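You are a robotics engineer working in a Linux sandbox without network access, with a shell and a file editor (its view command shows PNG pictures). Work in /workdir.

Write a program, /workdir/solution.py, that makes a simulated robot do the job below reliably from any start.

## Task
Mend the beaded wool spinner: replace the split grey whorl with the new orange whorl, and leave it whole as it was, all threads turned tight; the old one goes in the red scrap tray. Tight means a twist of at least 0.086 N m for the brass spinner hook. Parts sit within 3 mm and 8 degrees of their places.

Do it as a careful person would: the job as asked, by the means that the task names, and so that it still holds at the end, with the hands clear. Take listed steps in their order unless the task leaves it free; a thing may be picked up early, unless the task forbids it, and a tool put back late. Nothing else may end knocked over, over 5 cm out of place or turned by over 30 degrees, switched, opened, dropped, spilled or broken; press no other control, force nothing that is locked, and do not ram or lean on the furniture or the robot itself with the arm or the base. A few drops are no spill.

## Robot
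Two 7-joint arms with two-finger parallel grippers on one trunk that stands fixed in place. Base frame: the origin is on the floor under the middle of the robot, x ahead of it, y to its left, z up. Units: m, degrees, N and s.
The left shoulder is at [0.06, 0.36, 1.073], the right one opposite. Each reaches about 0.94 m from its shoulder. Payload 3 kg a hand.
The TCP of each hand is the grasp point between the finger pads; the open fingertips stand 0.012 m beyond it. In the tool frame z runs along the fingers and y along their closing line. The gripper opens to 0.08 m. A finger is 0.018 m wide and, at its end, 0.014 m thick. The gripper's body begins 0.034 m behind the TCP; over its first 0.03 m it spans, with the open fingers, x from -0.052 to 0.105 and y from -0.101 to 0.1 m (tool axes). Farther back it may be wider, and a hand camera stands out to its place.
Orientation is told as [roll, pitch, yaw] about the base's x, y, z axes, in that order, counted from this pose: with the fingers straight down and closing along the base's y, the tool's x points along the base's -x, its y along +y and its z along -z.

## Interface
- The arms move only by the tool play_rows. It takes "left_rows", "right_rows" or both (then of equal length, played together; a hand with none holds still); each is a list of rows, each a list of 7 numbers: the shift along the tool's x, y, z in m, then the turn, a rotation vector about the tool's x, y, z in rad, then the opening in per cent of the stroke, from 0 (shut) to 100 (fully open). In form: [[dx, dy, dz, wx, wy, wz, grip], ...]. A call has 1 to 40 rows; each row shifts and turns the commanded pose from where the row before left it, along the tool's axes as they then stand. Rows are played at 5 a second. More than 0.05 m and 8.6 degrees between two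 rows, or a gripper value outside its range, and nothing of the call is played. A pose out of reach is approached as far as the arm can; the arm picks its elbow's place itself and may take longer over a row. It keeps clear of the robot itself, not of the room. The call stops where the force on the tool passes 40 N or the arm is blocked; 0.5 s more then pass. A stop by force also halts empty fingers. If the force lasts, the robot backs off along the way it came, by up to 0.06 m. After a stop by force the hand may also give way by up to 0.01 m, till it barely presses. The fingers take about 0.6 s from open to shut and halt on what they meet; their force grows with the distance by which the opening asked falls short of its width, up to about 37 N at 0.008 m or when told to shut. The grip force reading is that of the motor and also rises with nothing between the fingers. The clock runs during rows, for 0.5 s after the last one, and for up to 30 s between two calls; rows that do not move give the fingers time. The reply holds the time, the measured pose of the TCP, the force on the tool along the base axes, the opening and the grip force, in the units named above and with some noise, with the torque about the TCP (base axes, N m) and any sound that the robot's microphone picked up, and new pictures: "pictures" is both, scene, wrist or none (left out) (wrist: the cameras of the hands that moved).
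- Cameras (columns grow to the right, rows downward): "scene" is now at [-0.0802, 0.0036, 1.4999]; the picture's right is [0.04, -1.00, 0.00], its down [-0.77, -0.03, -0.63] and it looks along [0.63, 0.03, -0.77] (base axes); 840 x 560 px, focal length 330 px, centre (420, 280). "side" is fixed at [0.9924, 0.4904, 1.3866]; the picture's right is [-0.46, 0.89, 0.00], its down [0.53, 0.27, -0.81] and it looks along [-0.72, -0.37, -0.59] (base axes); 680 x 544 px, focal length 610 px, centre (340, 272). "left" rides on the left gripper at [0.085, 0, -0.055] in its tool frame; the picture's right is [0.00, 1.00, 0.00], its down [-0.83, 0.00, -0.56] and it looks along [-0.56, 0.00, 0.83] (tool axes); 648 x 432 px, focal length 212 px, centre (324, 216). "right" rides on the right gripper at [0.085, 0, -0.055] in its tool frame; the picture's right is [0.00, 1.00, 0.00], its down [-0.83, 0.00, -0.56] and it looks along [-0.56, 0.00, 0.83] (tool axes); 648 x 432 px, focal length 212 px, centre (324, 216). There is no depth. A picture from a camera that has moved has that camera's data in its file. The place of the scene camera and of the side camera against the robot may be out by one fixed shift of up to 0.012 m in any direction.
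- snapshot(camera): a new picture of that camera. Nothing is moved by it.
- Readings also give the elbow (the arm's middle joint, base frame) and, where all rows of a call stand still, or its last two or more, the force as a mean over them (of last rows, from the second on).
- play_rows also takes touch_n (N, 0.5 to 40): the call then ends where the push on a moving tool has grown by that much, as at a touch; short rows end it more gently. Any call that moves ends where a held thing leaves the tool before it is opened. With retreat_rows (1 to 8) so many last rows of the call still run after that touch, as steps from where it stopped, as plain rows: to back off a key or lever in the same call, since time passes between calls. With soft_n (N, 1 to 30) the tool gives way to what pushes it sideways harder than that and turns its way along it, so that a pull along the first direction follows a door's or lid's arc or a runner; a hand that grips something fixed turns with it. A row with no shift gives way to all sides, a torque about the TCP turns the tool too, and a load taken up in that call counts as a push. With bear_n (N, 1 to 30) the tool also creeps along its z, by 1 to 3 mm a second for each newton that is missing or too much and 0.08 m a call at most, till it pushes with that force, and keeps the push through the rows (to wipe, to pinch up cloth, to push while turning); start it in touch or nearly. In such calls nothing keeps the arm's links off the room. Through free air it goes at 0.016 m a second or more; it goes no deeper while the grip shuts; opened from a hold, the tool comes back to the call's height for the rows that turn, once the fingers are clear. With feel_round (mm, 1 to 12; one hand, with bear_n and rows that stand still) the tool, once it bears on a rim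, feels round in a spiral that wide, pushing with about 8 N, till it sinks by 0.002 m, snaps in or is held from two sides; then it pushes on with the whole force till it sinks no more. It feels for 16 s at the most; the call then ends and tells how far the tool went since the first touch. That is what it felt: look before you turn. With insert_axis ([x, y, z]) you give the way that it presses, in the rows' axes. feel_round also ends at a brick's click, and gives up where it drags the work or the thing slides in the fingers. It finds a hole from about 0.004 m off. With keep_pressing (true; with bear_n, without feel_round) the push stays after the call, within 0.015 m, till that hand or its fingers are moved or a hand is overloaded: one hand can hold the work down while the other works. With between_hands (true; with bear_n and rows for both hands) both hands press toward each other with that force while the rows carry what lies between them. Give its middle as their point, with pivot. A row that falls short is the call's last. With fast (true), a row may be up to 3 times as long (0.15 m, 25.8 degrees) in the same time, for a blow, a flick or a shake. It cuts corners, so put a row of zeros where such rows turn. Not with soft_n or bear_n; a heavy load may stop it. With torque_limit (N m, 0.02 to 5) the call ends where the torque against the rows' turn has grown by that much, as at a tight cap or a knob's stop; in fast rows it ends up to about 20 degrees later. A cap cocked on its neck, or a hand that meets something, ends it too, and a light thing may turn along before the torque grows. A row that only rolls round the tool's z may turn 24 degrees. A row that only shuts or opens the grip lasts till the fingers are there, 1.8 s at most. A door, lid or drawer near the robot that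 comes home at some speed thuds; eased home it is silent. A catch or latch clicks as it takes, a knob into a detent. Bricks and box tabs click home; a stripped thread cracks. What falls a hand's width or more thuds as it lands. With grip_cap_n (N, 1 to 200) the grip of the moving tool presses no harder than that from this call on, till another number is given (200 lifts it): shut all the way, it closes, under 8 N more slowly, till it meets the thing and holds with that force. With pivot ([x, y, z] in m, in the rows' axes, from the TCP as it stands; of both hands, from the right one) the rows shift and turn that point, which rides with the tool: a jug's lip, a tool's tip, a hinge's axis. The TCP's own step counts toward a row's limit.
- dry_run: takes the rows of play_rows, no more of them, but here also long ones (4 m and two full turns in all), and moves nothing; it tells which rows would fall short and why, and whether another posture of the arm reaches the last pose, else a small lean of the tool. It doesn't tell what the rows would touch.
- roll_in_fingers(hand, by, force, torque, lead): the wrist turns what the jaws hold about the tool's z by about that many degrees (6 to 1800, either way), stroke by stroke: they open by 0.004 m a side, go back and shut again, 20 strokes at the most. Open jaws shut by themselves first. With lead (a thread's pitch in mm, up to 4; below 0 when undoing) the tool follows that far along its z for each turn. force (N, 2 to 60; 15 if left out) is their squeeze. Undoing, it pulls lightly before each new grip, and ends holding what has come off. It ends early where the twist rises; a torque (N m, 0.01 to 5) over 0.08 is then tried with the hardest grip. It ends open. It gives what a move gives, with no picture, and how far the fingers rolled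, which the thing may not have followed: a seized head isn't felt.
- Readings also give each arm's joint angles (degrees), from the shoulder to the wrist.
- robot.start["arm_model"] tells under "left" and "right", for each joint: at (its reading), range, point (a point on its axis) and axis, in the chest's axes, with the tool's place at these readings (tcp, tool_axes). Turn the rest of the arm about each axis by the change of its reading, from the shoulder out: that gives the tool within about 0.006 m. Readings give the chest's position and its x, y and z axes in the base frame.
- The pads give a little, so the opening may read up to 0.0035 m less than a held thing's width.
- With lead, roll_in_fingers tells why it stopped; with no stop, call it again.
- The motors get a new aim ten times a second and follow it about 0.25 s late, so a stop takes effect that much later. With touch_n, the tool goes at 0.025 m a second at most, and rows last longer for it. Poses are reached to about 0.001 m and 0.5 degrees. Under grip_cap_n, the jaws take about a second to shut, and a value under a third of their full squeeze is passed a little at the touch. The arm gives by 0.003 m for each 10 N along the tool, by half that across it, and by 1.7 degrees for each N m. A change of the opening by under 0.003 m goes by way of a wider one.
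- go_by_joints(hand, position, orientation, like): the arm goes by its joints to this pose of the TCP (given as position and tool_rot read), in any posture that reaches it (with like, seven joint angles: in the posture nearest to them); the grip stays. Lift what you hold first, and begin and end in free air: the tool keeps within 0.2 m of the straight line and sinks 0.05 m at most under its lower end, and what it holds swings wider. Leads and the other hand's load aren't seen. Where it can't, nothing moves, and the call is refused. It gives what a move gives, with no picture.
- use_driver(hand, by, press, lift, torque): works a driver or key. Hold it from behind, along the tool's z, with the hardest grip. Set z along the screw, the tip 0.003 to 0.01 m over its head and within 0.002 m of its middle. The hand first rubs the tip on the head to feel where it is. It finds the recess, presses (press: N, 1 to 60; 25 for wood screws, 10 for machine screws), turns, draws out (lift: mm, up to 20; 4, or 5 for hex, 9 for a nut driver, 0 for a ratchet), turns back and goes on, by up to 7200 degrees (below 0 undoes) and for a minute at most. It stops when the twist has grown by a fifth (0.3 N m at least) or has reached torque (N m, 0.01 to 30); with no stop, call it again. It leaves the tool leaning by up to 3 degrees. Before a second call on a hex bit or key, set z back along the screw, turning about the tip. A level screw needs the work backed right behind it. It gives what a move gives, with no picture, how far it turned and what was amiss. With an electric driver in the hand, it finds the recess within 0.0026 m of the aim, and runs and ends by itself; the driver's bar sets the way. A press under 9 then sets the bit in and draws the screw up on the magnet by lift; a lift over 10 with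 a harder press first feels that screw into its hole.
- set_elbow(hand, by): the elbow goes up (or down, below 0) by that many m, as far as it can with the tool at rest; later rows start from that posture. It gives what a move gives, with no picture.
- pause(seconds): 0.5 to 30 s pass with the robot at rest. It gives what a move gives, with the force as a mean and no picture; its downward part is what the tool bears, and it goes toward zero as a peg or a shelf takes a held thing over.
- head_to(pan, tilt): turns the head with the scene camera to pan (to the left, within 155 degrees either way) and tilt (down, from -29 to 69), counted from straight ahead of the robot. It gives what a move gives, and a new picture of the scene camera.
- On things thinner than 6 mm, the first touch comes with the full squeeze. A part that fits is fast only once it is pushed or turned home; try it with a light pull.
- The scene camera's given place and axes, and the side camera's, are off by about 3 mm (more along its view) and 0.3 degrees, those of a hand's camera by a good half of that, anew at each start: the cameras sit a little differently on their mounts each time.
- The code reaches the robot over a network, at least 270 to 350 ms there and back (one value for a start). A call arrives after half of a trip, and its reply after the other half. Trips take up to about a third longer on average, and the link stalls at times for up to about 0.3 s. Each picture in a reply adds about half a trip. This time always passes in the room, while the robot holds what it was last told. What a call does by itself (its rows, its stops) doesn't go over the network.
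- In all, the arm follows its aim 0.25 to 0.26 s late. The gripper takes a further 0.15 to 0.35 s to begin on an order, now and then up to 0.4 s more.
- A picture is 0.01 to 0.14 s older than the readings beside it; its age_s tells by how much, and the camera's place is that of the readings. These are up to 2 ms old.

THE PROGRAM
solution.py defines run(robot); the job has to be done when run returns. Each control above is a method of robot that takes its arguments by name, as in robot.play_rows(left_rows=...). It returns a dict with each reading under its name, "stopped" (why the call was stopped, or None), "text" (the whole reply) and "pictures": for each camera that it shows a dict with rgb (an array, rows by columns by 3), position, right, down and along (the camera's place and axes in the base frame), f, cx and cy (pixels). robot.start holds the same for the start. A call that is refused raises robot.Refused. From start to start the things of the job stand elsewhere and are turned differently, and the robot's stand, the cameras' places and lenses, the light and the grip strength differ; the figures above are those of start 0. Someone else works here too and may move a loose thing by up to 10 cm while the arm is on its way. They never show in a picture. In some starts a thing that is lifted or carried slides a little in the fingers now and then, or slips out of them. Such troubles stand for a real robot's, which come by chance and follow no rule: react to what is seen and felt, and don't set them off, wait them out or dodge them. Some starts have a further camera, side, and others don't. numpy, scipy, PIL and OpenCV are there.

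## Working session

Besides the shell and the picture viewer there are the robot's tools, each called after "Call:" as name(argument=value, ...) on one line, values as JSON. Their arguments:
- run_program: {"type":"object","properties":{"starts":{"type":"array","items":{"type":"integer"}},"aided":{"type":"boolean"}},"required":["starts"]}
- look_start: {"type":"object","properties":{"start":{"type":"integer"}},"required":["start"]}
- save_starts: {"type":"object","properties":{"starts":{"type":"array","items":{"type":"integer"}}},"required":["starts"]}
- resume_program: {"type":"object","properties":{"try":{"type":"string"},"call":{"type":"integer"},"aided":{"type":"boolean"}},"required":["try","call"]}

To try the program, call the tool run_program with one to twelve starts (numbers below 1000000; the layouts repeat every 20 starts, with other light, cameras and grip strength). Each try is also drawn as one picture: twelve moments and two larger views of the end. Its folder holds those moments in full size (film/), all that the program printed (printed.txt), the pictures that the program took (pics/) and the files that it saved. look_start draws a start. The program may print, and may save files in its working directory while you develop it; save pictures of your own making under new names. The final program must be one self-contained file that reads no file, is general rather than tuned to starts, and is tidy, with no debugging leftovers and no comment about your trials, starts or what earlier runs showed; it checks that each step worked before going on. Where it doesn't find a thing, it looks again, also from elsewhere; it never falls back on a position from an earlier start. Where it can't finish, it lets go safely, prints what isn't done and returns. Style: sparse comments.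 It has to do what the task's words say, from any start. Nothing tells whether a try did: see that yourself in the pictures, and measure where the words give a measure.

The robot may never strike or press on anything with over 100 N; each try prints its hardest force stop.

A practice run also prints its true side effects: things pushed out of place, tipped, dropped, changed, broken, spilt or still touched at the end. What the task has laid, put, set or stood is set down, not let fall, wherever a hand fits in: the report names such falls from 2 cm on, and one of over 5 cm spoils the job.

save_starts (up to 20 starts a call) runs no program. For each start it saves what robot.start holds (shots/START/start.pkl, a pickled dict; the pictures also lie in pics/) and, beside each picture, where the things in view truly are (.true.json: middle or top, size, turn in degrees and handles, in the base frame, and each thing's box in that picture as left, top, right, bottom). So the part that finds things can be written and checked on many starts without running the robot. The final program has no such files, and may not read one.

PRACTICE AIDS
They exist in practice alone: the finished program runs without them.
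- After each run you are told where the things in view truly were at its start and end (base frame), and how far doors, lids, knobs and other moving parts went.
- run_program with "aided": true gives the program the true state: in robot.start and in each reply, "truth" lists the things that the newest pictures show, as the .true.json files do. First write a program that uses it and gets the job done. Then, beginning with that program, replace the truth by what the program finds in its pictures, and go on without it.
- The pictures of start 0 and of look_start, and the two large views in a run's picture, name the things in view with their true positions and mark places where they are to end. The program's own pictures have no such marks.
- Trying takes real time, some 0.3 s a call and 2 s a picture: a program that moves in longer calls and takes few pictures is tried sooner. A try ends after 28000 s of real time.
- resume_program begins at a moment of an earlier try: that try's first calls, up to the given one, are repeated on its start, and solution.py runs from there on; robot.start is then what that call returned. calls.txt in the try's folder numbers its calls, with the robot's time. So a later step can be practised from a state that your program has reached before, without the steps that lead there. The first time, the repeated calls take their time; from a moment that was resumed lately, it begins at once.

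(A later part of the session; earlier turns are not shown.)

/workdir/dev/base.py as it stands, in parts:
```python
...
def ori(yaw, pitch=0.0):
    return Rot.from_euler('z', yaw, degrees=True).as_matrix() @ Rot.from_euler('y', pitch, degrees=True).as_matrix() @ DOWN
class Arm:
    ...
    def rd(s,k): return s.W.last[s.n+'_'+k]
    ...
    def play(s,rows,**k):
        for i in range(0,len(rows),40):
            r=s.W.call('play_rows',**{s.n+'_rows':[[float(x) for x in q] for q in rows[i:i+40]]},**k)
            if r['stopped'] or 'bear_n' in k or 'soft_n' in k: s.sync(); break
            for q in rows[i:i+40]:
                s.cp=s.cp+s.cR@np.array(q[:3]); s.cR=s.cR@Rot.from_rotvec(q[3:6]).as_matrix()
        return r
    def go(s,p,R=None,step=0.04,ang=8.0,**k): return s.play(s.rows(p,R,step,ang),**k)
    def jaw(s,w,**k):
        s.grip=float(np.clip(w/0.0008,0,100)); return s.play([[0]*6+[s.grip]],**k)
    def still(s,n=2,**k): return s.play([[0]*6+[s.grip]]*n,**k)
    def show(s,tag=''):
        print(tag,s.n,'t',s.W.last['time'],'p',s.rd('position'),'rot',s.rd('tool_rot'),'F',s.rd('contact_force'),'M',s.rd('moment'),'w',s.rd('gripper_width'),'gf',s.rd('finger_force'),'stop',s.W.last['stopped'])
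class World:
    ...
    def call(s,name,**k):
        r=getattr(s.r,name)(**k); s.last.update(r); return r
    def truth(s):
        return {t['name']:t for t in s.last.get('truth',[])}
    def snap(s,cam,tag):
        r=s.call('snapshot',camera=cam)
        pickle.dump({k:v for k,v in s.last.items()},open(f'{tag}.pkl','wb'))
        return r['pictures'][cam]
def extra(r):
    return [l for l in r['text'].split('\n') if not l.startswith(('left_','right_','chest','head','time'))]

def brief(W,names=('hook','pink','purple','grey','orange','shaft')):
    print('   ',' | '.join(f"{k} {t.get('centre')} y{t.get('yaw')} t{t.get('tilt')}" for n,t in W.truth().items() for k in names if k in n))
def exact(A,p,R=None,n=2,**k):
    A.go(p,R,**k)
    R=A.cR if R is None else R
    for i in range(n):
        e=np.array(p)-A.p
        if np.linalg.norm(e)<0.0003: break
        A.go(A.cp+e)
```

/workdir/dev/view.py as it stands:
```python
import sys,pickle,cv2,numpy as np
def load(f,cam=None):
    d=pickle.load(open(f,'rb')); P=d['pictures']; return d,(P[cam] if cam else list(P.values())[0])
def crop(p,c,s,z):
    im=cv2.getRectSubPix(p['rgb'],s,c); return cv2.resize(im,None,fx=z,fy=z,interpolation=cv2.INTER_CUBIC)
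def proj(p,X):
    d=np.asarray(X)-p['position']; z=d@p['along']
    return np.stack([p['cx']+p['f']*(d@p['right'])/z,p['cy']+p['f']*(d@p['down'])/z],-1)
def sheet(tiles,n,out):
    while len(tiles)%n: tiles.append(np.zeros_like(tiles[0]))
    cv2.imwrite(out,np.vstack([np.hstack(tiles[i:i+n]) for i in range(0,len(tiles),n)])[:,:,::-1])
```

```bash
cd /workdir; cat > dev/e7.py <<'E'
np.set_printoptions(suppress=True,linewidth=200)
def yaws(W):
    W.call('snapshot',camera='right'); T=W.truth(); return [T[k]['yaw'] if k in T else None for k in ('brass spinner hook','pink spinner bead','purple spinner bead','split grey whorl','spinner shaft')]
def twist(W,A,B,n=5,deg=6):
    for i in range(n):
        r=A.play([[0,0,0.001*deg/360,0,0,np.radians(deg),0]])
        m0=(A.rd('moment')[2]-B.rd('moment')[2])/2
        y=yaws(W); A.still(1)
        m1=(A.rd('moment')[2]-B.rd('moment')[2])/2
        print('   ',A.rd('tool_rot')[2],round(m0,3),round(m1,3),y,A.rd('contact_force'),r['stopped'],extra(r)[:-1])
        if abs(m1)>0.2: break
def run(robot):
    W=World(robot); A=W.L; B=W.R
    A.grip=0.03/0.0008; B.grip=0
    A.go(A.cp,ori(0)); A.go(A.cp,ori(-75))
    c=np.array([0.532,0.112])
    B.jaw(0.075)
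    exact(B,[c[0],c[1]-0.002,0.852],ori(-90,90),step=0.01); B.show(); B.jaw(0); A.jaw(0); B.still(2); B.show()
    W.snap('right','g0'); W.snap('left','h0')
    print('collar',yaws(W)); twist(W,A,B,6,4)
    A.jaw(0.03); B.jaw(0.075); A.go(A.cp,ori(-75))
    exact(B,[c[0],c[1]-0.004,0.870],ori(-90,90),step=0.01); B.show(); B.jaw(0); A.jaw(0); B.still(2); B.show()
    W.snap('right','g1'); W.snap('left','h1'); W.snap('side','s1')
    print('whorl',yaws(W)); twist(W,A,B,8,4)
E
cat dev/base.py dev/e7.py > solution.py
```

```text
(no output)
```

Call:
resume_program(try="runs/004_start0", call=21, aided=true)

```text
start 0: the program ran to its end; ended at 100 s after 67 calls; force stops 0; side effects: sp split is still touched; sp hook is still touched; picture: runs/008_start0/film.png
truly, at the start (base frame, m): new orange whorl middle [0.488, 0.153, 0.755], turned 140.0 degrees; purple spinner bead middle [0.532, 0.112, 0.884], turned -135.0 degrees; pink spinner bead middle [0.532, 0.112, 0.898], turned -135.0 degrees; brass spinner hook middle [0.532, 0.112, 0.92], turned -135.0 degrees; split grey whorl middle [0.532, 0.112, 0.87], turned -135.0 degrees; red scrap tray inside top [0.625, 0.163, 0.752], turned -135.0 degrees; spinner shaft middle [0.532, 0.112, 0.83], turned -135.0 degrees; brown mending board middle [0.535, 0.115, 0.766], turned -135.0 degrees
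truly, at the end (base frame, m): new orange whorl middle [0.488, 0.153, 0.755], turned 140.0 degrees; purple spinner bead middle [0.532, 0.112, 0.884], turned -138.0 degrees; pink spinner bead middle [0.532, 0.112, 0.898], turned -138.0 degrees; brass spinner hook middle [0.532, 0.111, 0.92], turned -176.0 degrees; split grey whorl middle [0.532, 0.112, 0.87], turned -138.0 degrees; red scrap tray inside top [0.625, 0.163, 0.752], turned -135.0 degrees; spinner shaft middle [0.532, 0.112, 0.83], turned -138.0 degrees; brown mending board middle [0.535, 0.115, 0.766], turned -135.0 degrees; red scrap tray middle [0.625, 0.163, 0.759], turned -135.0 degrees; yellow beaded t-shirt middle [0.813, 0.379, 0.762], its own corners (two of the hem, then the upper outer ends) [[0.741, 0.386, 0.756], [0.765, 0.407, 0.741], [0.795, 0.356, 0.741], [0.848, 0.49, 0.741]], the middle of its top edge [0.848, 0.366, 0.744], 23% lying open
 right t 40.4 p [0.5319, 0.1096, 0.8525] rot [122.0, 89.9, 32.0] F [-0.1, 0.6, -0.9] M [0.0, 0.03, -0.02] w 0.0745 gf 0.0 stop None
 right t 45.0 p [0.5317, 0.1096, 0.8529] rot [113.9, 89.8, 23.9] F [-0.6, -0.9, -0.4] M [0.0, -0.01, 0.05] w 0.0185 gf 36.9 stop None
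collar [-135.0, -135.0, -135.0, -135.0, -135.0]
    -78.9 0.085 0.03 [-139.0, -135.0, -135.0, -135.0, -135.0] [2.5, -0.1, 0.2] None []
    -82.7 0.11 0.035 [-143.0, -136.0, -136.0, -136.0, -136.0] [1.0, 0.0, -1.0] None []
    -87.0 0.12 0.06 [-146.0, -136.0, -136.0, -136.0, -136.0] [1.5, -0.4, 0.0] None []
    -90.9 0.135 0.03 [-150.0, -136.0, -136.0, -136.0, -136.0] [1.3, 1.0, -0.9] None []
    -94.8 0.115 0.07 [-153.0, -137.0, -137.0, -137.0, -137.0] [0.0, 1.3, -0.4] None []
    -99.0 0.145 0.065 [-156.0, -138.0, -137.0, -137.0, -137.0] [2.0, 0.8, 0.6] None []
 right t 71.0 p [0.5324, 0.1078, 0.8705] rot [161.8, 89.6, 71.7] F [-0.2, -0.2, -4.3] M [0.25, -0.03, 0.02] w 0.0753 gf 0.0 stop None
 right t 75.7 p [0.532, 0.1081, 0.8708] rot [90.6, 89.6, 0.6] F [-1.3, -2.2, 0.0] M [0.06, -0.04, 0.05] w 0.0528 gf 36.3 stop None
whorl [-156.0, -137.0, -137.0, -137.0, -137.0]
    -78.5 0.1 0.035 [-157.0, -138.0, -138.0, -137.0, -137.0] [3.0, 1.6, 0.5] None []
    -82.9 0.085 0.05 [-159.0, -138.0, -138.0, -137.0, -137.0] [4.8, 1.8, 0.7] None []
    -86.9 0.1 0.055 [-163.0, -138.0, -138.0, -138.0, -138.0] [3.5, 1.1, 1.4] None []
    -90.9 0.085 0.045 [-166.0, -138.0, -138.0, -138.0, -138.0] [4.1, 1.6, 1.0] None []
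    -94.8 0.145 0.075 [-169.0, -138.0, -138.0, -138.0, -138.0] [3.0, 1.3, 1.2] None []
    -98.8 0.13 0.07 [-173.0, -138.0, -138.0, -138.0, -138.0] [3.4, 1.9, 0.7] None []
    -102.7 0.15 0.06 [-175.0, -138.0, -138.0, -138.0, -138.0] [3.5, 1.1, 0.2] None []
    -106.8 0.155 0.09 [-176.0, -138.0, -138.0, -138.0, -138.0] [4.2, 0.9, 0.7] None []
```

```bash
cd /workdir; python3 -c "
import sys; sys.path.insert(0,'dev')
from view import *
T=[]
for a in ['g0','h0','s1','g1','h1']:
    d,p=load(f'runs/008_start0/{a}.pkl'); T.append(cv2.getRectSubPix(p['rgb'],(520,432),(324,216)) if a!='s1' else crop(p,(240,300),(260,216),2)); print(a,d['right_position'],d['right_contact_force'],d['right_moment'],d['left_contact_force'],d['left_moment'])
d,p=load('runs/003_start0/b3.pkl'); u=proj(p,[0.50,0.112,0.95]); T.append(crop(p,tuple(map(float,u)),(260,216),2))
sheet(T,3,'pics/v.png')
"
```

```text
g0 [0.5317, 0.1096, 0.8529] [-0.6, -0.9, -0.4] [0.0, -0.01, 0.05] [0.2, 0.3, -0.3] [0.02, 0.01, -0.01]
h0 [0.5317, 0.1096, 0.8529] [-0.6, -0.9, -0.4] [0.0, -0.01, 0.05] [0.2, 0.3, -0.3] [0.02, 0.01, -0.01]
s1 [0.532, 0.1081, 0.8708] [-1.3, -2.2, 0.0] [0.06, -0.04, 0.05] [1.6, 2.0, -0.3] [-0.02, -0.06, -0.02]
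g1 [0.532, 0.1081, 0.8708] [-1.3, -2.2, 0.0] [0.06, -0.04, 0.05] [1.6, 2.0, -0.3] [-0.02, -0.06, -0.02]
h1 [0.532, 0.1081, 0.8708] [-1.3, -2.2, 0.0] [0.06, -0.04, 0.05] [1.6, 2.0, -0.3] [-0.02, -0.06, -0.02]
```

View /workdir/pics/v.png

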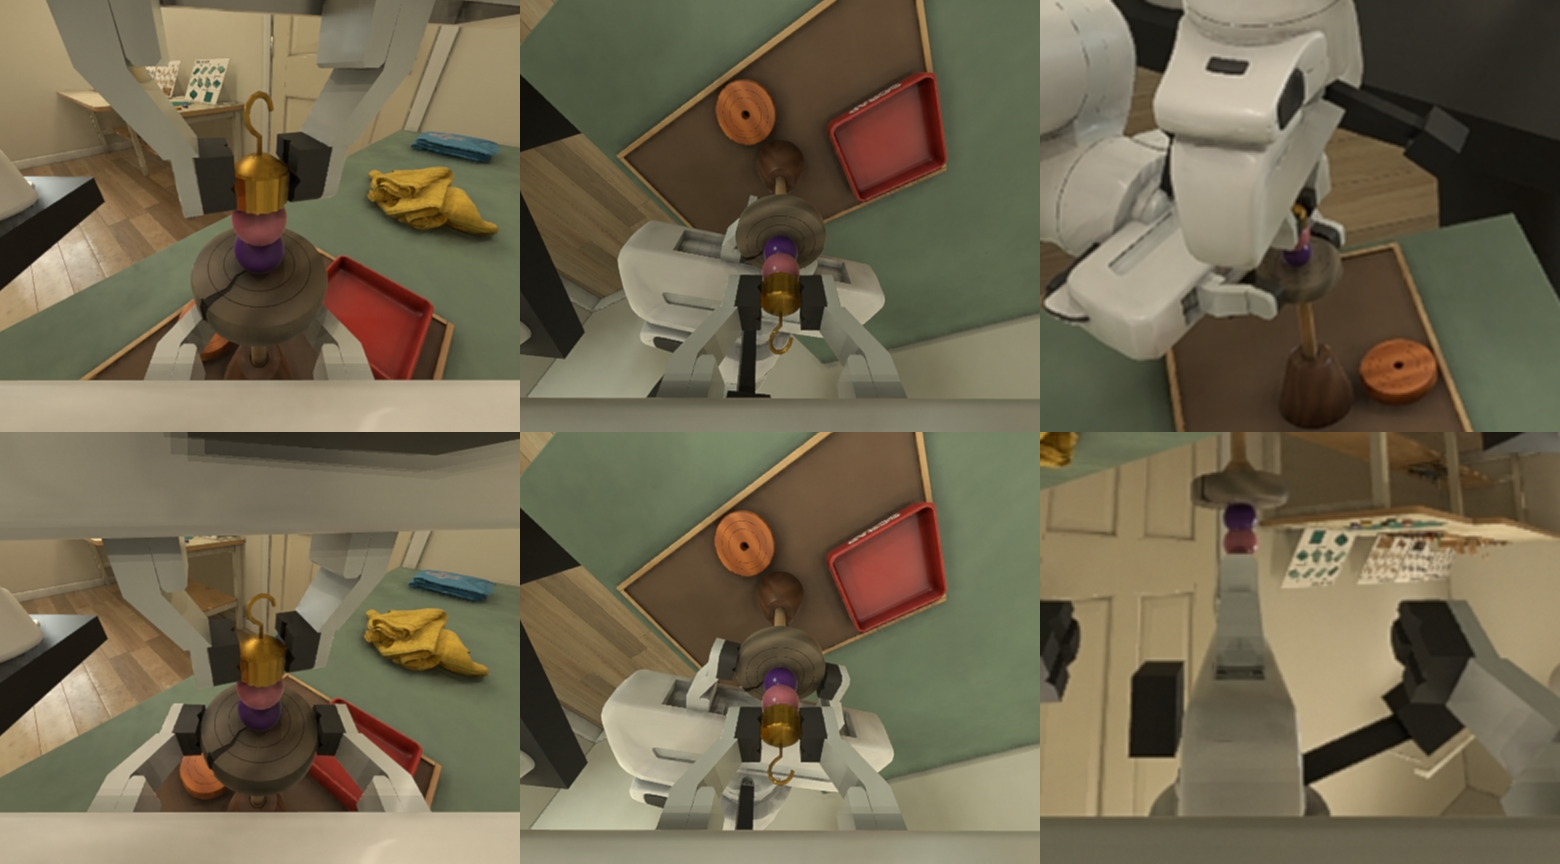

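```bash
cd /workdir; cat > dev/e8.py <<'E'
np.set_printoptions(suppress=True,linewidth=200)
def yaws(W):
    W.call('snapshot',camera='right'); T=W.truth(); return [T[k]['yaw'] if k in T else None for k in ('brass spinner hook','split grey whorl','spinner shaft')],T['brass spinner hook']['centre'],T['split grey whorl']['centre']
def roll(A,deg,lead=0.0,step=24,**k):
    n=int(np.ceil(abs(deg)/step)); d=deg/n
    return A.play([[0,0,lead*d/360,0,0,np.radians(d),A.grip]]*n,**k)
def run(robot):
    W=World(robot); A=W.L; B=W.R
    A.grip=0.03/0.0008; B.grip=0
    A.go(A.cp,ori(0)); A.go(A.cp,ori(-110))
    c=np.array([0.532,0.112])
    exact(A,[*c,0.918],ori(-110))
    B.jaw(0.04)
    exact(B,[c[0],c[1]-0.002,0.851],ori(-90,96),step=0.01); B.show(); B.jaw(0); A.jaw(0); B.still(2); B.show()
    print(yaws(W))
    for i in range(8):
        roll(A,-5,0.001); print(A.rd('moment'),B.rd('moment'),A.rd('contact_force'),yaws(W))
    A.jaw(0.03); B.jaw(0.04)
    exact(B,[c[0],c[1],0.83],ori(-90,90),step=0.01); B.jaw(0); B.show()
    A.go(A.cp,ori(-200),ang=8); print(A.rd('joint angles'))
    for i in range(10):
        A.jaw(0,grip_cap_n=20)
        try: r=roll(A,-270,0.001)
        except robot.Refused as e:
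            print(e); r=roll(A,-270,0.001,step=8.5)
        A.show('turned'); B.show(); print(A.rd('joint angles'),extra(r),yaws(W))
        p0=A.cp.copy()
        r=A.go(p0+[0,0,0.003],step=0.001,touch_n=3); A.show('pull'); print(extra(r))
        if not r['stopped']: break
        A.go(p0); A.jaw(0.028)
        roll(A,270)
    W.snap('right','g0'); W.snap('left','h0')
E
cat dev/base.py dev/e8.py > solution.py
```

```text
(no output)
```

Call:
resume_program(try="runs/004_start0", call=21, aided=true)

```text
start 0: the program ran to its end; ended at 97 s after 49 calls; force stops 0; side effects: sp shaft is still touched; sp hook is still touched; picture: runs/009_start0/film.png
truly, at the start (base frame, m): new orange whorl middle [0.488, 0.153, 0.755], turned 140.0 degrees; purple spinner bead middle [0.532, 0.112, 0.884], turned -135.0 degrees; pink spinner bead middle [0.532, 0.112, 0.898], turned -135.0 degrees; brass spinner hook middle [0.532, 0.112, 0.92], turned -135.0 degrees; split grey whorl middle [0.532, 0.112, 0.87], turned -135.0 degrees; red scrap tray inside top [0.625, 0.163, 0.752], turned -135.0 degrees; spinner shaft middle [0.532, 0.112, 0.83], turned -135.0 degrees; brown mending board middle [0.535, 0.115, 0.766], turned -135.0 degrees
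truly, at the end (base frame, m): new orange whorl middle [0.488, 0.153, 0.755], turned 140.0 degrees; purple spinner bead middle [0.533, 0.113, 0.887], turned -135.0 degrees; pink spinner bead middle [0.533, 0.113, 0.901], turned -135.0 degrees; brass spinner hook middle [0.533, 0.114, 0.924], turned 84.0 degrees; split grey whorl middle [0.532, 0.113, 0.873], turned -135.0 degrees; red scrap tray inside top [0.625, 0.163, 0.752], turned -135.0 degrees; spinner shaft middle [0.532, 0.113, 0.833], turned -135.0 degrees; brown mending board middle [0.535, 0.115, 0.766], turned -135.0 degrees; red scrap tray middle [0.625, 0.163, 0.759], turned -135.0 degrees; yellow beaded t-shirt middle [0.813, 0.379, 0.762], its own corners (two of the hem, then the upper outer ends) [[0.741, 0.386, 0.756], [0.765, 0.407, 0.741], [0.795, 0.356, 0.741], [0.848, 0.49, 0.741]], the middle of its top edge [0.848, 0.366, 0.744], 23% lying open
35.0, -135.0], [0.532, 0.112, 0.92], [0.531, 0.112, 0.87])
[0.05, 0.05, -0.02] [0.05, 0.11, 0.03] [-2.3, 1.7, -0.1] ([-115.0, -135.0, -135.0], [0.532, 0.111, 0.92], [0.532, 0.111, 0.87])
[0.0, 0.12, 0.01] [0.02, 0.08, 0.0] [-3.0, 1.4, 0.6] ([-110.0, -135.0, -135.0], [0.532, 0.111, 0.92], [0.532, 0.111, 0.87])
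[0.02, 0.0, 0.03] [-0.01, 0.04, 0.0] [-1.8, 0.5, -0.5] ([-105.0, -135.0, -135.0], [0.532, 0.111, 0.92], [0.532, 0.111, 0.87])
[0.06, -0.01, 0.02] [-0.02, 0.04, 0.0] [-2.3, 0.6, -0.4] ([-100.0, -135.0, -135.0], [0.532, 0.111, 0.92], [0.532, 0.112, 0.87])
[-0.02, -0.02, -0.01] [-0.09, -0.02, -0.02] [-0.5, -0.3, -0.7] ([-95.0, -135.0, -135.0], [0.532, 0.112, 0.92], [0.531, 0.112, 0.87])
 right t 70.1 p [0.5311, 0.1119, 0.8299] rot [149.5, 89.7, 59.5] F [-0.4, -1.0, -0.5] M [0.0, 0.01, 0.0] w 0.008 gf 36.6 stop None
[-7.7, 12.4, 35.4, 130.1, -10.9, 40.3, -164.8]
turned left t 79.6 p [0.5313, 0.1126, 0.9202] rot [0.0, 0.2, 69.9] F [-0.1, 1.0, -2.4] M [-0.01, 0.05, 0.05] w 0.0168 gf 17.5 stop None
 right t 79.6 p [0.5312, 0.1121, 0.8304] rot [150.3, 89.7, 60.3] F [0.8, 0.1, 1.6] M [-0.03, 0.04, -0.03] w 0.008 gf 37.3 stop None
[21.0, 10.0, 6.7, 130.4, -1.6, 39.6, 98.7] ["left joints allow a turn about the tool's z of: [340.0, -20.0]"] ([174.0, -135.0, -135.0], [0.531, 0.112, 0.921], [0.531, 0.112, 0.871])
pull left t 82.1 p [0.5313, 0.1119, 0.9209] rot [0.0, 0.1, 69.8] F [-0.9, 0.9, -1.1] M [-0.01, 0.03, -0.03] w 0.0168 gf 17.8 stop stopped in row 4 (left hand): the force on the tool changed by as much as was asked; the commanded pose now lies on the row's line, as far along as the tool got
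["left joints allow a turn about the tool's z of: [340.0, -20.0]", "stopped in row 4 (left hand): the force on the tool changed by as much as was asked; the commanded pose now lies on the row's line, as far along as the tool got"]
turned left t 93.0 p [0.5324, 0.1112, 0.9203] rot [0.3, -0.1, 70.0] F [-2.1, -0.8, -0.5] M [0.04, 0.06, 0.0] w 0.0172 gf 18.2 stop None
 right t 93.0 p [0.5319, 0.1124, 0.8318] rot [-120.8, 89.8, 149.1] F [2.7, 1.8, 0.0] M [-0.11, 0.22, 0.0] w 0.008 gf 37.4 stop None
[22.0, 10.3, 5.7, 129.9, -1.6, 40.2, 98.9] ["left joints allow a turn about the tool's z of: [340.0, -20.0]"] ([84.0, -135.0, -135.0], [0.533, 0.113, 0.923], [0.533, 0.113, 0.872])
pull left t 95.3 p [0.5323, 0.1118, 0.921] rot [0.2, 0.1, 70.1] F [-2.5, -1.9, -2.6] M [-0.05, -0.02, -0.01] w 0.0172 gf 17.7 stop None
["left joints allow a turn about the tool's z of: [340.0, -20.0]"]
```

```bash
cd /workdir; sed -n 28,40p runs/009_start0/calls.txt; head -8 runs/009_start0/printed.txt | cut -c1-200; cat > dev/e9.py <<'E'
np.set_printoptions(suppress=True,linewidth=200)
def yaws(W):
    W.call('snapshot',camera='right'); T=W.truth(); return [T[k]['yaw'] if k in T else None for k in ('brass spinner hook','split grey whorl','spinner shaft')]
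def roll(A,deg,lead=0.0,step=24,**k):
    n=int(np.ceil(abs(deg)/step)); d=deg/n
    return A.play([[0,0,lead*d/360,0,0,np.radians(d),A.grip]]*n,**k)
def tq(A,B): return round((A.rd('moment')[2]-B.rd('moment')[2])/2,3)
def run(robot):
    W=World(robot); A=W.L; B=W.R
    A.jaw(0.03); B.grip=0
    A.go(A.cp,ori(-60)); A.jaw(0)
    print(yaws(W))
    for i in range(12):
        r=roll(A,5,0.001); m=[tq(A,B)]
        for k in range(3): W.call('pause',seconds=0.5); m.append(tq(A,B))
        print(A.rd('tool_rot')[2],m,A.rd('contact_force'),yaws(W),extra(r)[1:])
    for i in range(14):
        r=roll(A,-5,0.001); m=[tq(A,B)]
        for k in range(1): W.call('pause',seconds=0.5); m.append(tq(A,B))
        print(A.rd('tool_rot')[2],m,A.rd('contact_force'),yaws(W),extra(r)[1:])
E
cat dev/base.py dev/e9.py > solution.py
```

```text
28 41.6 s play_rows
29 42.7 s play_rows
30 43.9 s play_rows
31 45.3 s play_rows
32 46.6 s play_rows
33 48.0 s play_rows
34 48.3 s snapshot
35 49.5 s play_rows
36 49.9 s snapshot
37 51.1 s play_rows
38 51.5 s snapshot
39 52.7 s play_rows
40 53.1 s snapshot
 right t 43.9 p [0.5313, 0.1098, 0.8509] rot [179.0, 83.9, 88.8] F [0.3, 0.7, -0.2] M [-0.01, 0.03, 0.0] w 0.0397 gf 0.1 stop None
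 right t 48.0 p [0.5315, 0.1097, 0.8507] rot [179.3, 83.9, 89.1] F [2.9, -0.4, -0.1] M [-0.01, 0.0, -0.04] w 0.0184 gf 36.9 stop None
([-135.0, -135.0, -135.0], [0.532, 0.112, 0.92], [0.532, 0.112, 0.87])
[0.01, -0.02, -0.04] [0.0, -0.01, 0.03] [-0.9, 0.0, 0.3] ([-130.0, -135.0, -135.0], [0.532, 0.112, 0.92], [0.532, 0.112, 0.87])
[0.0, 0.01, -0.02] [0.02, 0.02, 0.03] [-0.9, 0.8, -0.3] ([-125.0, -135.0, -135.0], [0.532, 0.112, 0.92], [0.532, 0.112, 0.87])
[0.0, 0.0, -0.05] [-0.04, -0.04, 0.02] [0.5, -0.3, 0.1] ([-120.0, -135.0, -135.0], [0.532, 0.112, 0.92], [0.531, 0.112, 0.87])
[0.05, 0.05, -0.02] [0.05, 0.11, 0.03] [-2.3, 1.7, -0.1] ([-115.0, -135.0, -135.0], [0.532, 0.111, 0.92], [0.532, 0.111, 0.87])
[0.0, 0.12, 0.01] [0.02, 0.08, 0.0] [-3.0, 1.4, 0.6] ([-110.0, -135.0, -135.0], [0.532, 0.111, 0.92], [0.532, 0.111, 0.87])
```

Call:
resume_program(try="runs/009_start0", call=34, aided=true)

```text
start 0: the program ran to its end; ended at 165 s after 106 calls; force stops 0; side effects: sp shaft is still touched; sp hook is still touched; picture: runs/010_start0/film.png
truly, at the start (base frame, m): new orange whorl middle [0.488, 0.153, 0.755], turned 140.0 degrees; purple spinner bead middle [0.532, 0.112, 0.884], turned -135.0 degrees; pink spinner bead middle [0.532, 0.112, 0.898], turned -135.0 degrees; brass spinner hook middle [0.532, 0.112, 0.92], turned -135.0 degrees; split grey whorl middle [0.532, 0.112, 0.87], turned -135.0 degrees; red scrap tray inside top [0.625, 0.163, 0.752], turned -135.0 degrees; spinner shaft middle [0.532, 0.112, 0.83], turned -135.0 degrees; brown mending board middle [0.535, 0.115, 0.766], turned -135.0 degrees
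truly, at the end (base frame, m): new orange whorl middle [0.488, 0.153, 0.755], turned 140.0 degrees; purple spinner bead middle [0.531, 0.112, 0.884], turned -135.0 degrees; pink spinner bead middle [0.531, 0.112, 0.898], turned -135.0 degrees; brass spinner hook middle [0.531, 0.112, 0.92], turned -124.0 degrees; split grey whorl middle [0.531, 0.112, 0.87], turned -135.0 degrees; red scrap tray inside top [0.625, 0.163, 0.752], turned -135.0 degrees; spinner shaft middle [0.531, 0.112, 0.83], turned -135.0 degrees; brown mending board middle [0.535, 0.115, 0.766], turned -135.0 degrees; red scrap tray middle [0.625, 0.163, 0.759], turned -135.0 degrees; yellow beaded t-shirt middle [0.813, 0.379, 0.762], its own corners (two of the hem, then the upper outer ends) [[0.741, 0.386, 0.756], [0.765, 0.407, 0.741], [0.795, 0.356, 0.741], [0.848, 0.49, 0.741]], the middle of its top edge [0.848, 0.366, 0.744], 23% lying open
[-135.0, -135.0, -135.0]
-65.1 [0.12, 0.02, 0.03, 0.05] [-2.5, 0.8, 0.6] [-140.0, -135.0, -135.0] []
-70.2 [0.075, 0.06, 0.04, 0.05] [-2.4, -0.3, -0.3] [-145.0, -135.0, -135.0] []
-75.3 [0.155, 0.055, 0.045, 0.03] [-0.9, -0.3, 0.2] [-150.0, -135.0, -135.0] []
-80.2 [0.145, 0.07, 0.085, -0.055] [-0.6, -0.4, 2.7] [-154.0, -135.0, -135.0] []
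-85.2 [0.12, 0.065, 0.05, 0.03] [-0.6, 0.4, 0.6] [-154.0, -135.0, -135.0] []
-90.1 [0.065, 0.065, 0.05, 0.035] [-1.4, 0.0, 1.4] [-154.0, -135.0, -135.0] []
-95.3 [0.095, 0.095, 0.015, 0.01] [0.3, -1.3, 0.5] [-155.0, -135.0, -135.0] []
-100.0 [0.19, 0.085, 0.095, -0.015] [-2.3, 0.5, 0.5] [-156.0, -135.0, -135.0] []
-105.1 [0.22, 0.105, 0.155, 0.025] [-0.8, -0.5, 0.4] [-159.0, -136.0, -135.0] []
-110.2 [0.245, 0.11, 0.14, 0.05] [-0.2, 0.2, 1.1] [-162.0, -136.0, -136.0] []
-115.1 [0.17, 0.055, 0.095, 0.035] [0.3, 0.6, 1.2] [-162.0, -136.0, -136.0] []
-120.1 [0.12, 0.04, 0.02, -0.01] [-0.3, 0.4, -0.1] [-163.0, -136.0, -136.0] []
-115.3 [-0.145, -0.035] [-0.6, 0.2, 2.6] [-162.0, -136.0, -135.0] []
-110.3 [-0.07, -0.005] [0.2, -0.4, -0.4] [-162.0, -136.0, -135.0] []
-105.5 [-0.12, -0.05] [-0.5, 0.4, -0.1] [-161.0, -136.0, -135.0] []
-100.5 [-0.1, -0.025] [0.1, 1.0, 3.4] [-161.0, -135.0, -135.0] []
-95.4 [-0.17, -0.07] [-0.3, 0.1, 2.1] [-157.0, -135.0, -135.0] []
-90.3 [-0.095, -0.035] [2.3, -0.2, -0.4] [-156.0, -135.0, -135.0] []
-85.5 [-0.105, -0.06] [1.9, -0.7, 2.2] [-155.0, -135.0, -135.0] []
-80.5 [-0.095, -0.075] [1.9, -0.1, 3.4] [-153.0, -135.0, -135.0] []
-75.5 [-0.075, -0.03] [2.1, 0.5, 3.1] [-149.0, -135.0, -135.0] []
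-70.1 [-0.11, -0.015] [3.2, -0.3, 2.9] [-143.0, -135.0, -135.0] []
-65.3 [-0.075, -0.025] [3.5, 0.1, 1.0] [-139.0, -135.0, -135.0] []
-60.6 [-0.05, -0.005] [1.9, 0.2, -0.9] [-134.0, -135.0, -135.0] []
-55.3 [0.0, -0.01] [0.0, 0.2, 2.7] [-129.0, -135.0, -135.0] []
-50.4 [0.0, -0.015] [-1.1, -0.8, -0.6] [-124.0, -135.0, -135.0] []
```

```bash
cd /workdir; cat > dev/e10.py <<'E'
np.set_printoptions(suppress=True,linewidth=200)
def yaws(W):
    W.call('snapshot',camera='right'); T=W.truth(); return T['brass spinner hook']['yaw']-T['split grey whorl']['yaw']
def roll(A,deg,lead=0.0,step=24,**k):
    n=int(np.ceil(abs(deg)/step)); d=deg/n
    return A.play([[0,0,lead*d/360,0,0,np.radians(d),A.grip]]*n,**k)
def tq(A,B): return round((A.rd('moment')[2]-B.rd('moment')[2])/2,3)
def run(robot):
    W=World(robot); A=W.L; B=W.R
    A.grip=0; B.grip=0
    for step in (3,1.5):
      for L in (0.04,0.06,0.086,0.11,0.14):
        y=yaws(W)
        A.jaw(0.03); A.go(A.cp,ori(-100)); A.jaw(0); roll(A,-(32-y),0.001,step=6)
        A.jaw(0.03); A.go(A.cp,ori(-60)); A.jaw(0); y0=yaws(W)
        r=roll(A,60,0.001,step=step,torque_limit=L); m=tq(A,B)
        print(step,L,'from',y0,'tool',round(A.rd('tool_rot')[2]+60,1),'rel',yaws(W),m,A.rd('gripper_width'),extra(r)[1:])
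E
cat dev/base.py dev/e10.py > solution.py
```

```text
(no output)
```

Call:
resume_program(try="runs/009_start0", call=34, aided=true)

```text
start 0: the program ran to its end; ended at 226 s after 110 calls; force stops 0; side effects: sp shaft is still touched; sp hook is still touched; picture: runs/011_start0/film.png
truly, at the start (base frame, m): new orange whorl middle [0.488, 0.153, 0.755], turned 140.0 degrees; purple spinner bead middle [0.532, 0.112, 0.884], turned -135.0 degrees; pink spinner bead middle [0.532, 0.112, 0.898], turned -135.0 degrees; brass spinner hook middle [0.532, 0.112, 0.92], turned -135.0 degrees; split grey whorl middle [0.532, 0.112, 0.87], turned -135.0 degrees; red scrap tray inside top [0.625, 0.163, 0.752], turned -135.0 degrees; spinner shaft middle [0.532, 0.112, 0.83], turned -135.0 degrees; brown mending board middle [0.535, 0.115, 0.766], turned -135.0 degrees
truly, at the end (base frame, m): new orange whorl middle [0.488, 0.153, 0.755], turned 140.0 degrees; purple spinner bead middle [0.532, 0.111, 0.884], turned -143.0 degrees; pink spinner bead middle [0.532, 0.111, 0.898], turned -147.0 degrees; brass spinner hook middle [0.532, 0.111, 0.92], turned -145.0 degrees; split grey whorl middle [0.532, 0.111, 0.87], turned -139.0 degrees; red scrap tray inside top [0.625, 0.163, 0.752], turned -135.0 degrees; spinner shaft middle [0.532, 0.112, 0.83], turned -137.0 degrees; brown mending board middle [0.536, 0.116, 0.766], turned -135.0 degrees; red scrap tray middle [0.625, 0.163, 0.759], turned -135.0 degrees; yellow beaded t-shirt middle [0.813, 0.379, 0.762], its own corners (two of the hem, then the upper outer ends) [[0.741, 0.386, 0.756], [0.765, 0.407, 0.741], [0.795, 0.356, 0.741], [0.848, 0.49, 0.741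]], the middle of its top edge [0.848, 0.366, 0.744], 23% lying open
3 0.04 from 32.0 tool -9.9 rel 22.0 -0.005 0.0168 ['stopped in row 4 (left hand): the torque grew by the amount asked; the commanded pose is now the measured one']
3 0.06 from 32.0 tool -18.4 rel 14.0 -0.02 0.017 ['stopped in row 7 (left hand): the torque grew by the amount asked; the commanded pose is now the measured one']
3 0.086 from 32.0 tool -27.7 rel 5.0 -0.045 0.017 ['stopped in row 10 (left hand): the torque grew by the amount asked; the commanded pose is now the measured one']
3 0.11 from 31.0 tool -31.6 rel 1.0 -0.035 0.0173 ['stopped in row 12 (left hand): the torque grew by the amount asked; the commanded pose is now the measured one']
3 0.14 from 32.0 tool -38.4 rel -6.0 -0.105 0.0171 ['stopped in row 14 (left hand): the torque grew by the amount asked; the commanded pose is now the measured one']
1.5 0.04 from 33.0 tool -10.5 rel 22.0 0.0 0.0169 ['stopped in row 9 (left hand): the torque grew by the amount asked; the commanded pose is now the measured one']
1.5 0.06 from 31.0 tool -15.8 rel 16.0 -0.025 0.0171 ['stopped in row 12 (left hand): the torque grew by the amount asked; the commanded pose is now the measured one']
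1.5 0.086 from 32.0 tool -26.9 rel 6.0 -0.02 0.0172 ['stopped in row 20 (left hand): the torque grew by the amount asked; the commanded pose is now the measured one']
1.5 0.11 from 30.0 tool -30.0 rel 2.0 -0.05 0.0169 ['stopped in row 22 (left hand): the torque grew by the amount asked; the commanded pose is now the measured one']
1.5 0.14 from 31.0 tool -38.5 rel -6.0 -0.015 0.0171 ['stopped in row 27 (left hand): the torque grew by the amount asked; the commanded pose is now the measured one']
```

```bash
cd /workdir; cat >> dev/base.py <<'E'
np.set_printoptions(suppress=True,linewidth=200)
def roll(A,deg,lead=0.0,step=24,**k):
    n=int(np.ceil(abs(deg)/step)); d=deg/n
    return A.play([[0,0,lead*d/360,0,0,np.radians(d),A.grip]]*n,**k)
def xt(r): return [l[:150] for l in extra(r) if 'joints allow' not in l]
E
cat > dev/e11.py <<'E'
def run(robot):
    W=World(robot); A=W.L; B=W.R
    A.grip=0; B.grip=0
    c=np.array([0.532,0.112])
    roll(A,-45,0.001,step=5)
    A.jaw(0.03); B.jaw(0.04)
    exact(B,[c[0],c[1],0.83],ori(-90,90),step=0.01); B.jaw(0); B.show()
    A.go(A.cp,ori(-200),ang=8)
    z=0.918
    for i in range(10):
        exact(A,[*c,z],ori(-200))
        A.jaw(0,grip_cap_n=20)
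        r=roll(A,-270,0.001); z+=0.00075
        W.snap('right','u%d'%i)
        print(i,A.rd('position'),A.rd('contact_force'),B.rd('position'),xt(r)); brief(W,('hook','grey'))
        if i==9: break
        if i>=7:
            p0=A.cp.copy()
            r=A.go(p0+[0,0,0.002],step=0.001); A.show('pull'); W.snap('right','p%d'%i); brief(W,('hook','grey'))
            A.go(p0)
        A.jaw(0.028)
        roll(A,270)
    r=A.go(A.cp+[0,0,0.008],step=0.002,touch_n=5); A.show('pull'); W.snap('right','g0'); W.snap('left','h0'); brief(W)
E
cat dev/base.py dev/e11.py > solution.py
```

```text
(no output)
```

Call:
resume_program(try="runs/009_start0", call=34, aided=true)

```text
start 0: the program ran to its end; ended at 207 s after 95 calls; force stops 0; side effects: sp shaft is still touched; sp hook is still touched; picture: runs/012_start0/film.png
truly, at the start (base frame, m): new orange whorl middle [0.488, 0.153, 0.755], turned 140.0 degrees; purple spinner bead middle [0.532, 0.112, 0.884], turned -135.0 degrees; pink spinner bead middle [0.532, 0.112, 0.898], turned -135.0 degrees; brass spinner hook middle [0.532, 0.112, 0.92], turned -135.0 degrees; split grey whorl middle [0.532, 0.112, 0.87], turned -135.0 degrees; red scrap tray inside top [0.625, 0.163, 0.752], turned -135.0 degrees; spinner shaft middle [0.532, 0.112, 0.83], turned -135.0 degrees; brown mending board middle [0.535, 0.115, 0.766], turned -135.0 degrees
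truly, at the end (base frame, m): new orange whorl middle [0.488, 0.152, 0.755], turned 140.0 degrees; purple spinner bead middle [0.533, 0.112, 0.884], turned -133.0 degrees; pink spinner bead middle [0.533, 0.112, 0.898], turned -133.0 degrees; brass spinner hook middle [0.531, 0.11, 0.935], turned 81.0 degrees; split grey whorl middle [0.533, 0.111, 0.87], turned -133.0 degrees; red scrap tray inside top [0.626, 0.162, 0.752], turned -135.0 degrees; spinner shaft middle [0.533, 0.111, 0.83], turned -134.0 degrees; brown mending board middle [0.536, 0.115, 0.766], turned -135.0 degrees; red scrap tray middle [0.626, 0.162, 0.759], turned -135.0 degrees; yellow beaded t-shirt middle [0.813, 0.379, 0.762], its own corners (two of the hem, then the upper outer ends) [[0.741, 0.386, 0.756], [0.765, 0.407, 0.741], [0.795, 0.356, 0.741], [0.848, 0.49, 0.741]], the middle of its top edge [0.848, 0.366, 0.744], 23% lying open
 right t 59.3 p [0.5323, 0.1125, 0.8302] rot [29.3, 89.8, -60.8] F [-1.2, 0.4, -0.4] M [0.02, 0.03, -0.03] w 0.008 gf 37.0 stop None
0 [0.5321, 0.1119, 0.919] [0.2, 0.2, 0.0] [0.5322, 0.1129, 0.8303] []
    hook [0.532, 0.113, 0.921] y178.0 t0 | grey [0.532, 0.112, 0.87] y-135.0 t0
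1 [0.532, 0.112, 0.9198] [1.4, 0.5, 0.5] [0.5321, 0.1125, 0.8302] []
    hook [0.532, 0.112, 0.921] y87.0 t0 | grey [0.532, 0.112, 0.87] y-134.0 t0
2 [0.5325, 0.1116, 0.9198] [1.1, 0.4, -2.7] [0.5322, 0.1122, 0.8303] []
    hook [0.532, 0.111, 0.922] y-3.0 t0 | grey [0.532, 0.111, 0.87] y-133.0 t0
3 [0.5318, 0.1123, 0.9208] [1.2, 0.3, -3.4] [0.532, 0.1126, 0.8302] []
    hook [0.532, 0.112, 0.923] y-95.0 t0 | grey [0.532, 0.112, 0.87] y-133.0 t0
4 [0.5314, 0.1111, 0.9213] [2.9, -0.2, 0.0] [0.5318, 0.1121, 0.8302] []
    hook [0.531, 0.11, 0.924] y174.0 t1 | grey [0.532, 0.111, 0.87] y-133.0 t1
5 [0.5317, 0.1134, 0.9229] [1.5, 0.5, -0.2] [0.5319, 0.1127, 0.8302] []
    hook [0.531, 0.112, 0.924] y83.0 t1 | grey [0.532, 0.112, 0.87] y-132.0 t0
6 [0.5319, 0.1117, 0.9237] [0.3, -0.2, 0.3] [0.5321, 0.1127, 0.8303] []
    hook [0.532, 0.112, 0.925] y-7.0 t0 | grey [0.532, 0.112, 0.87] y-133.0 t0
7 [0.5326, 0.1112, 0.9236] [-0.1, 0.8, 0.4] [0.5324, 0.1122, 0.8302] []
    hook [0.532, 0.11, 0.926] y-98.0 t0 | grey [0.533, 0.111, 0.87] y-132.0 t0
pull left t 170.9 p [0.5326, 0.1127, 0.9254] rot [0.1, 0.5, 69.6] F [1.5, 0.7, 0.2] M [0.02, 0.0, 0.01] w 0.0173 gf 18.0 stop None
    hook [0.532, 0.112, 0.928] y-98.0 t0 | grey [0.533, 0.112, 0.87] y-132.0 t0
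8 [0.5324, 0.1123, 0.9246] [0.1, 0.1, -0.4] [0.5324, 0.1126, 0.8302] []
    hook [0.532, 0.112, 0.927] y172.0 t1 | grey [0.533, 0.111, 0.87] y-133.0 t0
pull left t 188.5 p [0.5332, 0.1113, 0.9269] rot [-0.1, 0.4, 69.7] F [0.2, -0.6, -0.4] M [0.01, 0.03, -0.01] w 0.0172 gf 18.3 stop None
    hook [0.533, 0.111, 0.929] y172.0 t1 | grey [0.533, 0.111, 0.87] y-133.0 t0
9 [0.5321, 0.1125, 0.9257] [0.4, 0.6, 0.2] [0.5322, 0.1124, 0.8302] []
    hook [0.532, 0.111, 0.926] y82.0 t1 | grey [0.532, 0.111, 0.87] y-133.0 t0
pull left t 205.7 p [0.5317, 0.112, 0.9343] rot [-0.1, 0.3, 69.7] F [1.4, 0.5, -0.7] M [-0.01, 0.01, 0.03] w 0.0172 gf 17.5 stop None
    orange [0.488, 0.152, 0.755] y140.0 t0 | purple [0.533, 0.112, 0.884] y-133.0 t0 | pink [0.533, 0.112, 0.898] y-133.0 t0 | hook [0.531, 0.11, 0.935] y81.0 t1 | grey [0.533, 0.111, 0.87] y-133.0 t0 | shaft [0.533, 0.111, 0.83] y-134.0 t0
```

```bash
cd /workdir; python3 -c "
import sys; sys.path.insert(0,'dev')
from view import *
T=[]
for a in ['u6','p7','g0','h0']:
    d,p=load(f'runs/012_start0/{a}.pkl'); u=proj(p,[0.532,0.112,0.912]); T.append(crop(p,tuple(map(float,u)),(160,160),5))
sheet(T,2,'pics/v.png')
"; tail -3 runs/012_start0/calls.txt
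```

```text
127 205.7 s play_rows
128 206.1 s snapshot
129 206.6 s snapshot
```

View /workdir/pics/v.png

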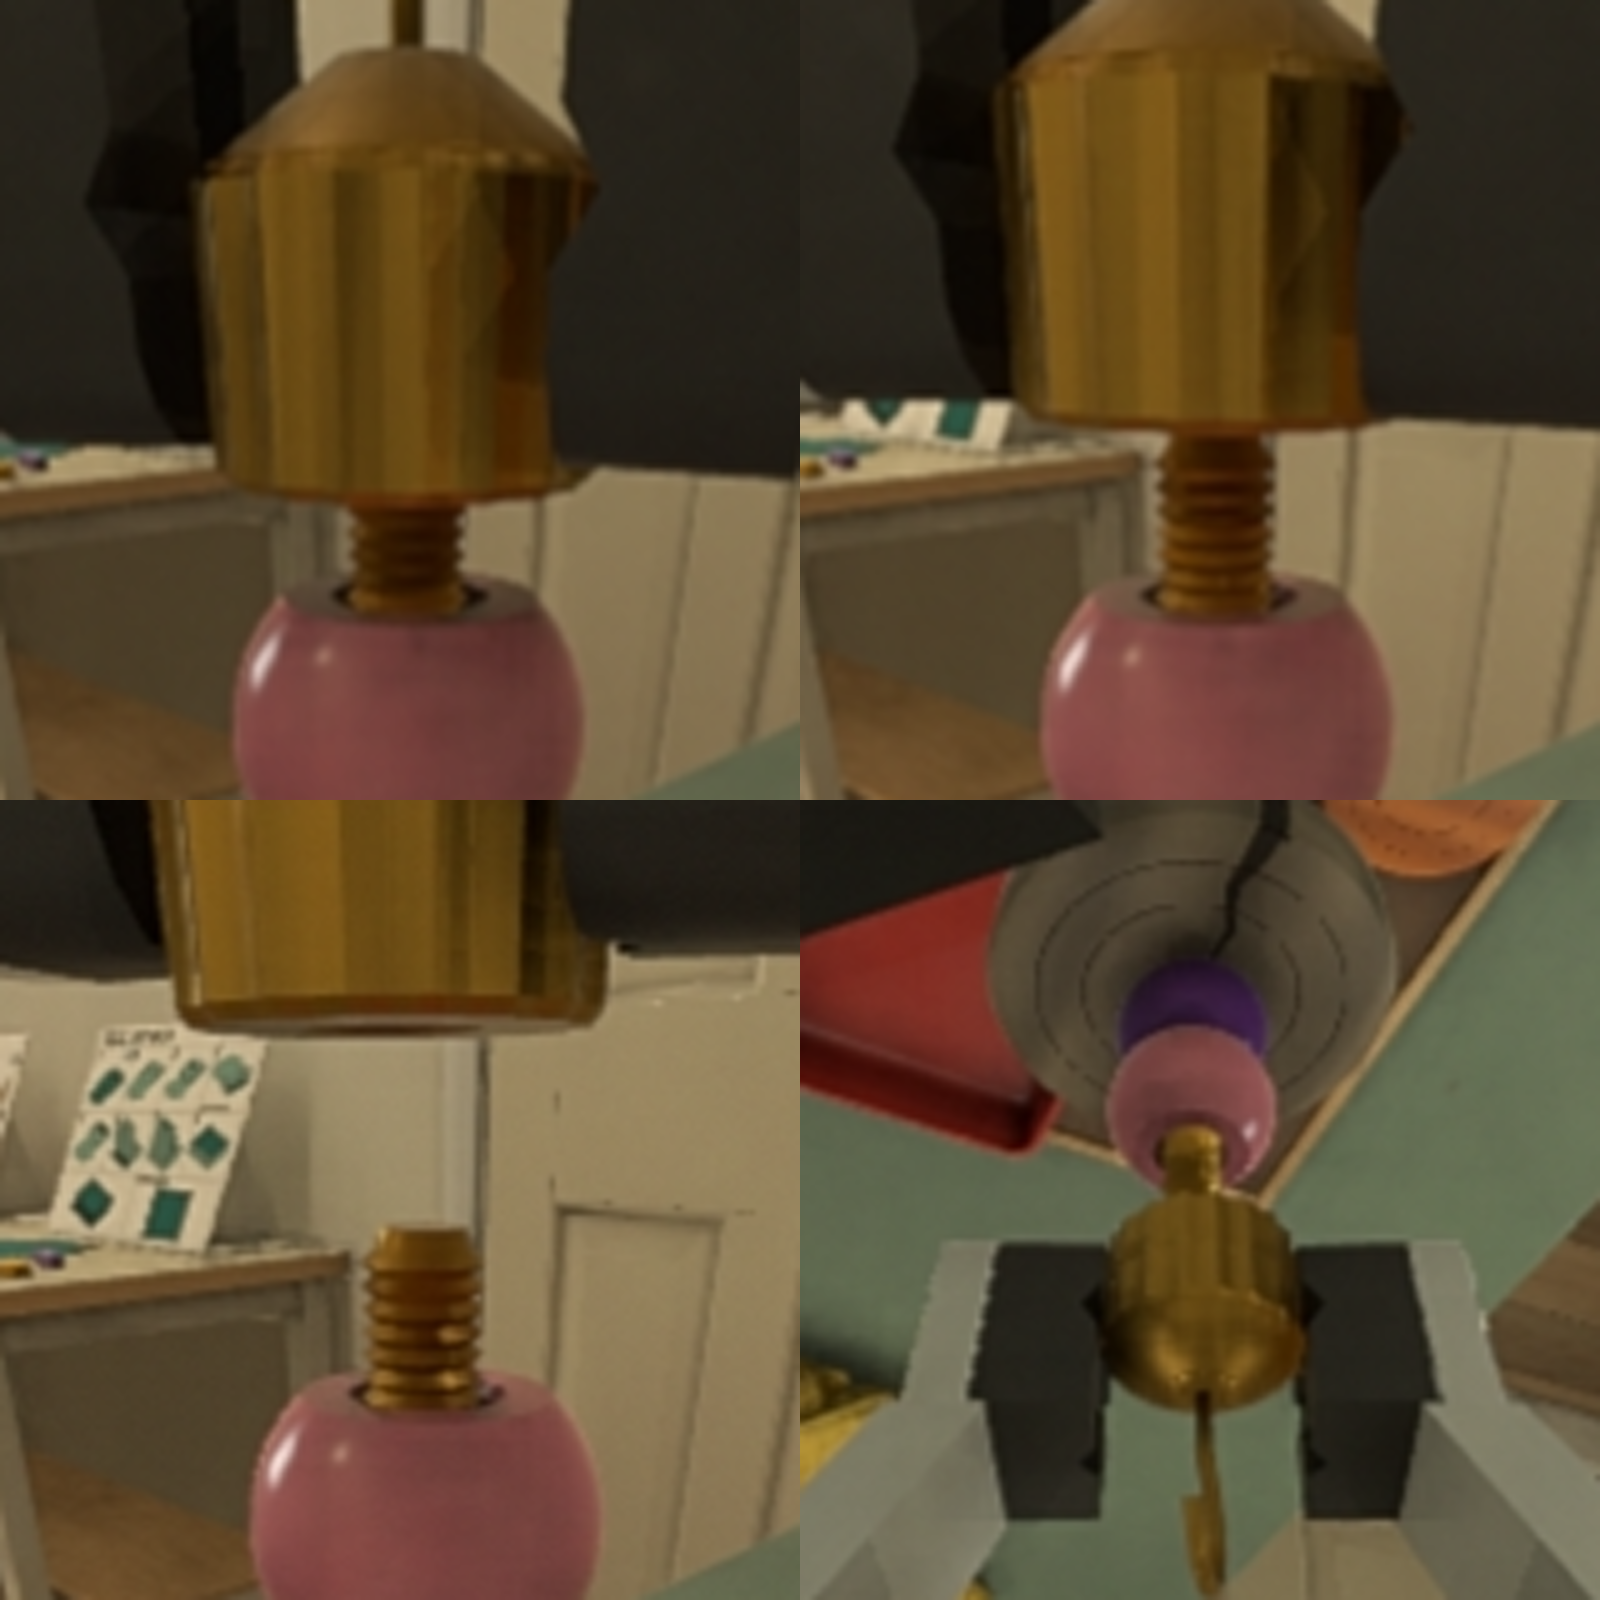

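```bash
cd /workdir; cat > dev/e12.py <<'E'
def run(robot):
    W=World(robot); A=W.L; B=W.R
    A.grip=0; B.grip=0
    c=np.array([0.533,0.1123])
    roll(A,160)
    R=ori(-90)
    for k,(dx,dy) in enumerate([(0,0),(1,0),(2,0),(3,0),(-1,0),(-2,0),(-3,0),(0,1),(0,-1),(0,2),(0,-2)]):
        exact(A,[c[0]+dx*1e-3,c[1]+dy*1e-3,0.929],R,step=0.01)
        if k==0: W.snap('right','g0')
        r=A.go(A.cp-[0,0,0.008],step=0.0005,touch_n=3); A.still(3)
        W.snap('right','t%d'%k)
        print(dx,dy,A.rd('position'),A.rd('mean force'),B.rd('position'),xt(r)[:1] if not r['stopped'] else ''); brief(W,('hook','pink'))
        A.go(A.cp+[0,0,0.005],step=0.002)
E
cat dev/base.py dev/e12.py > solution.py
```

```text
(no output)
```

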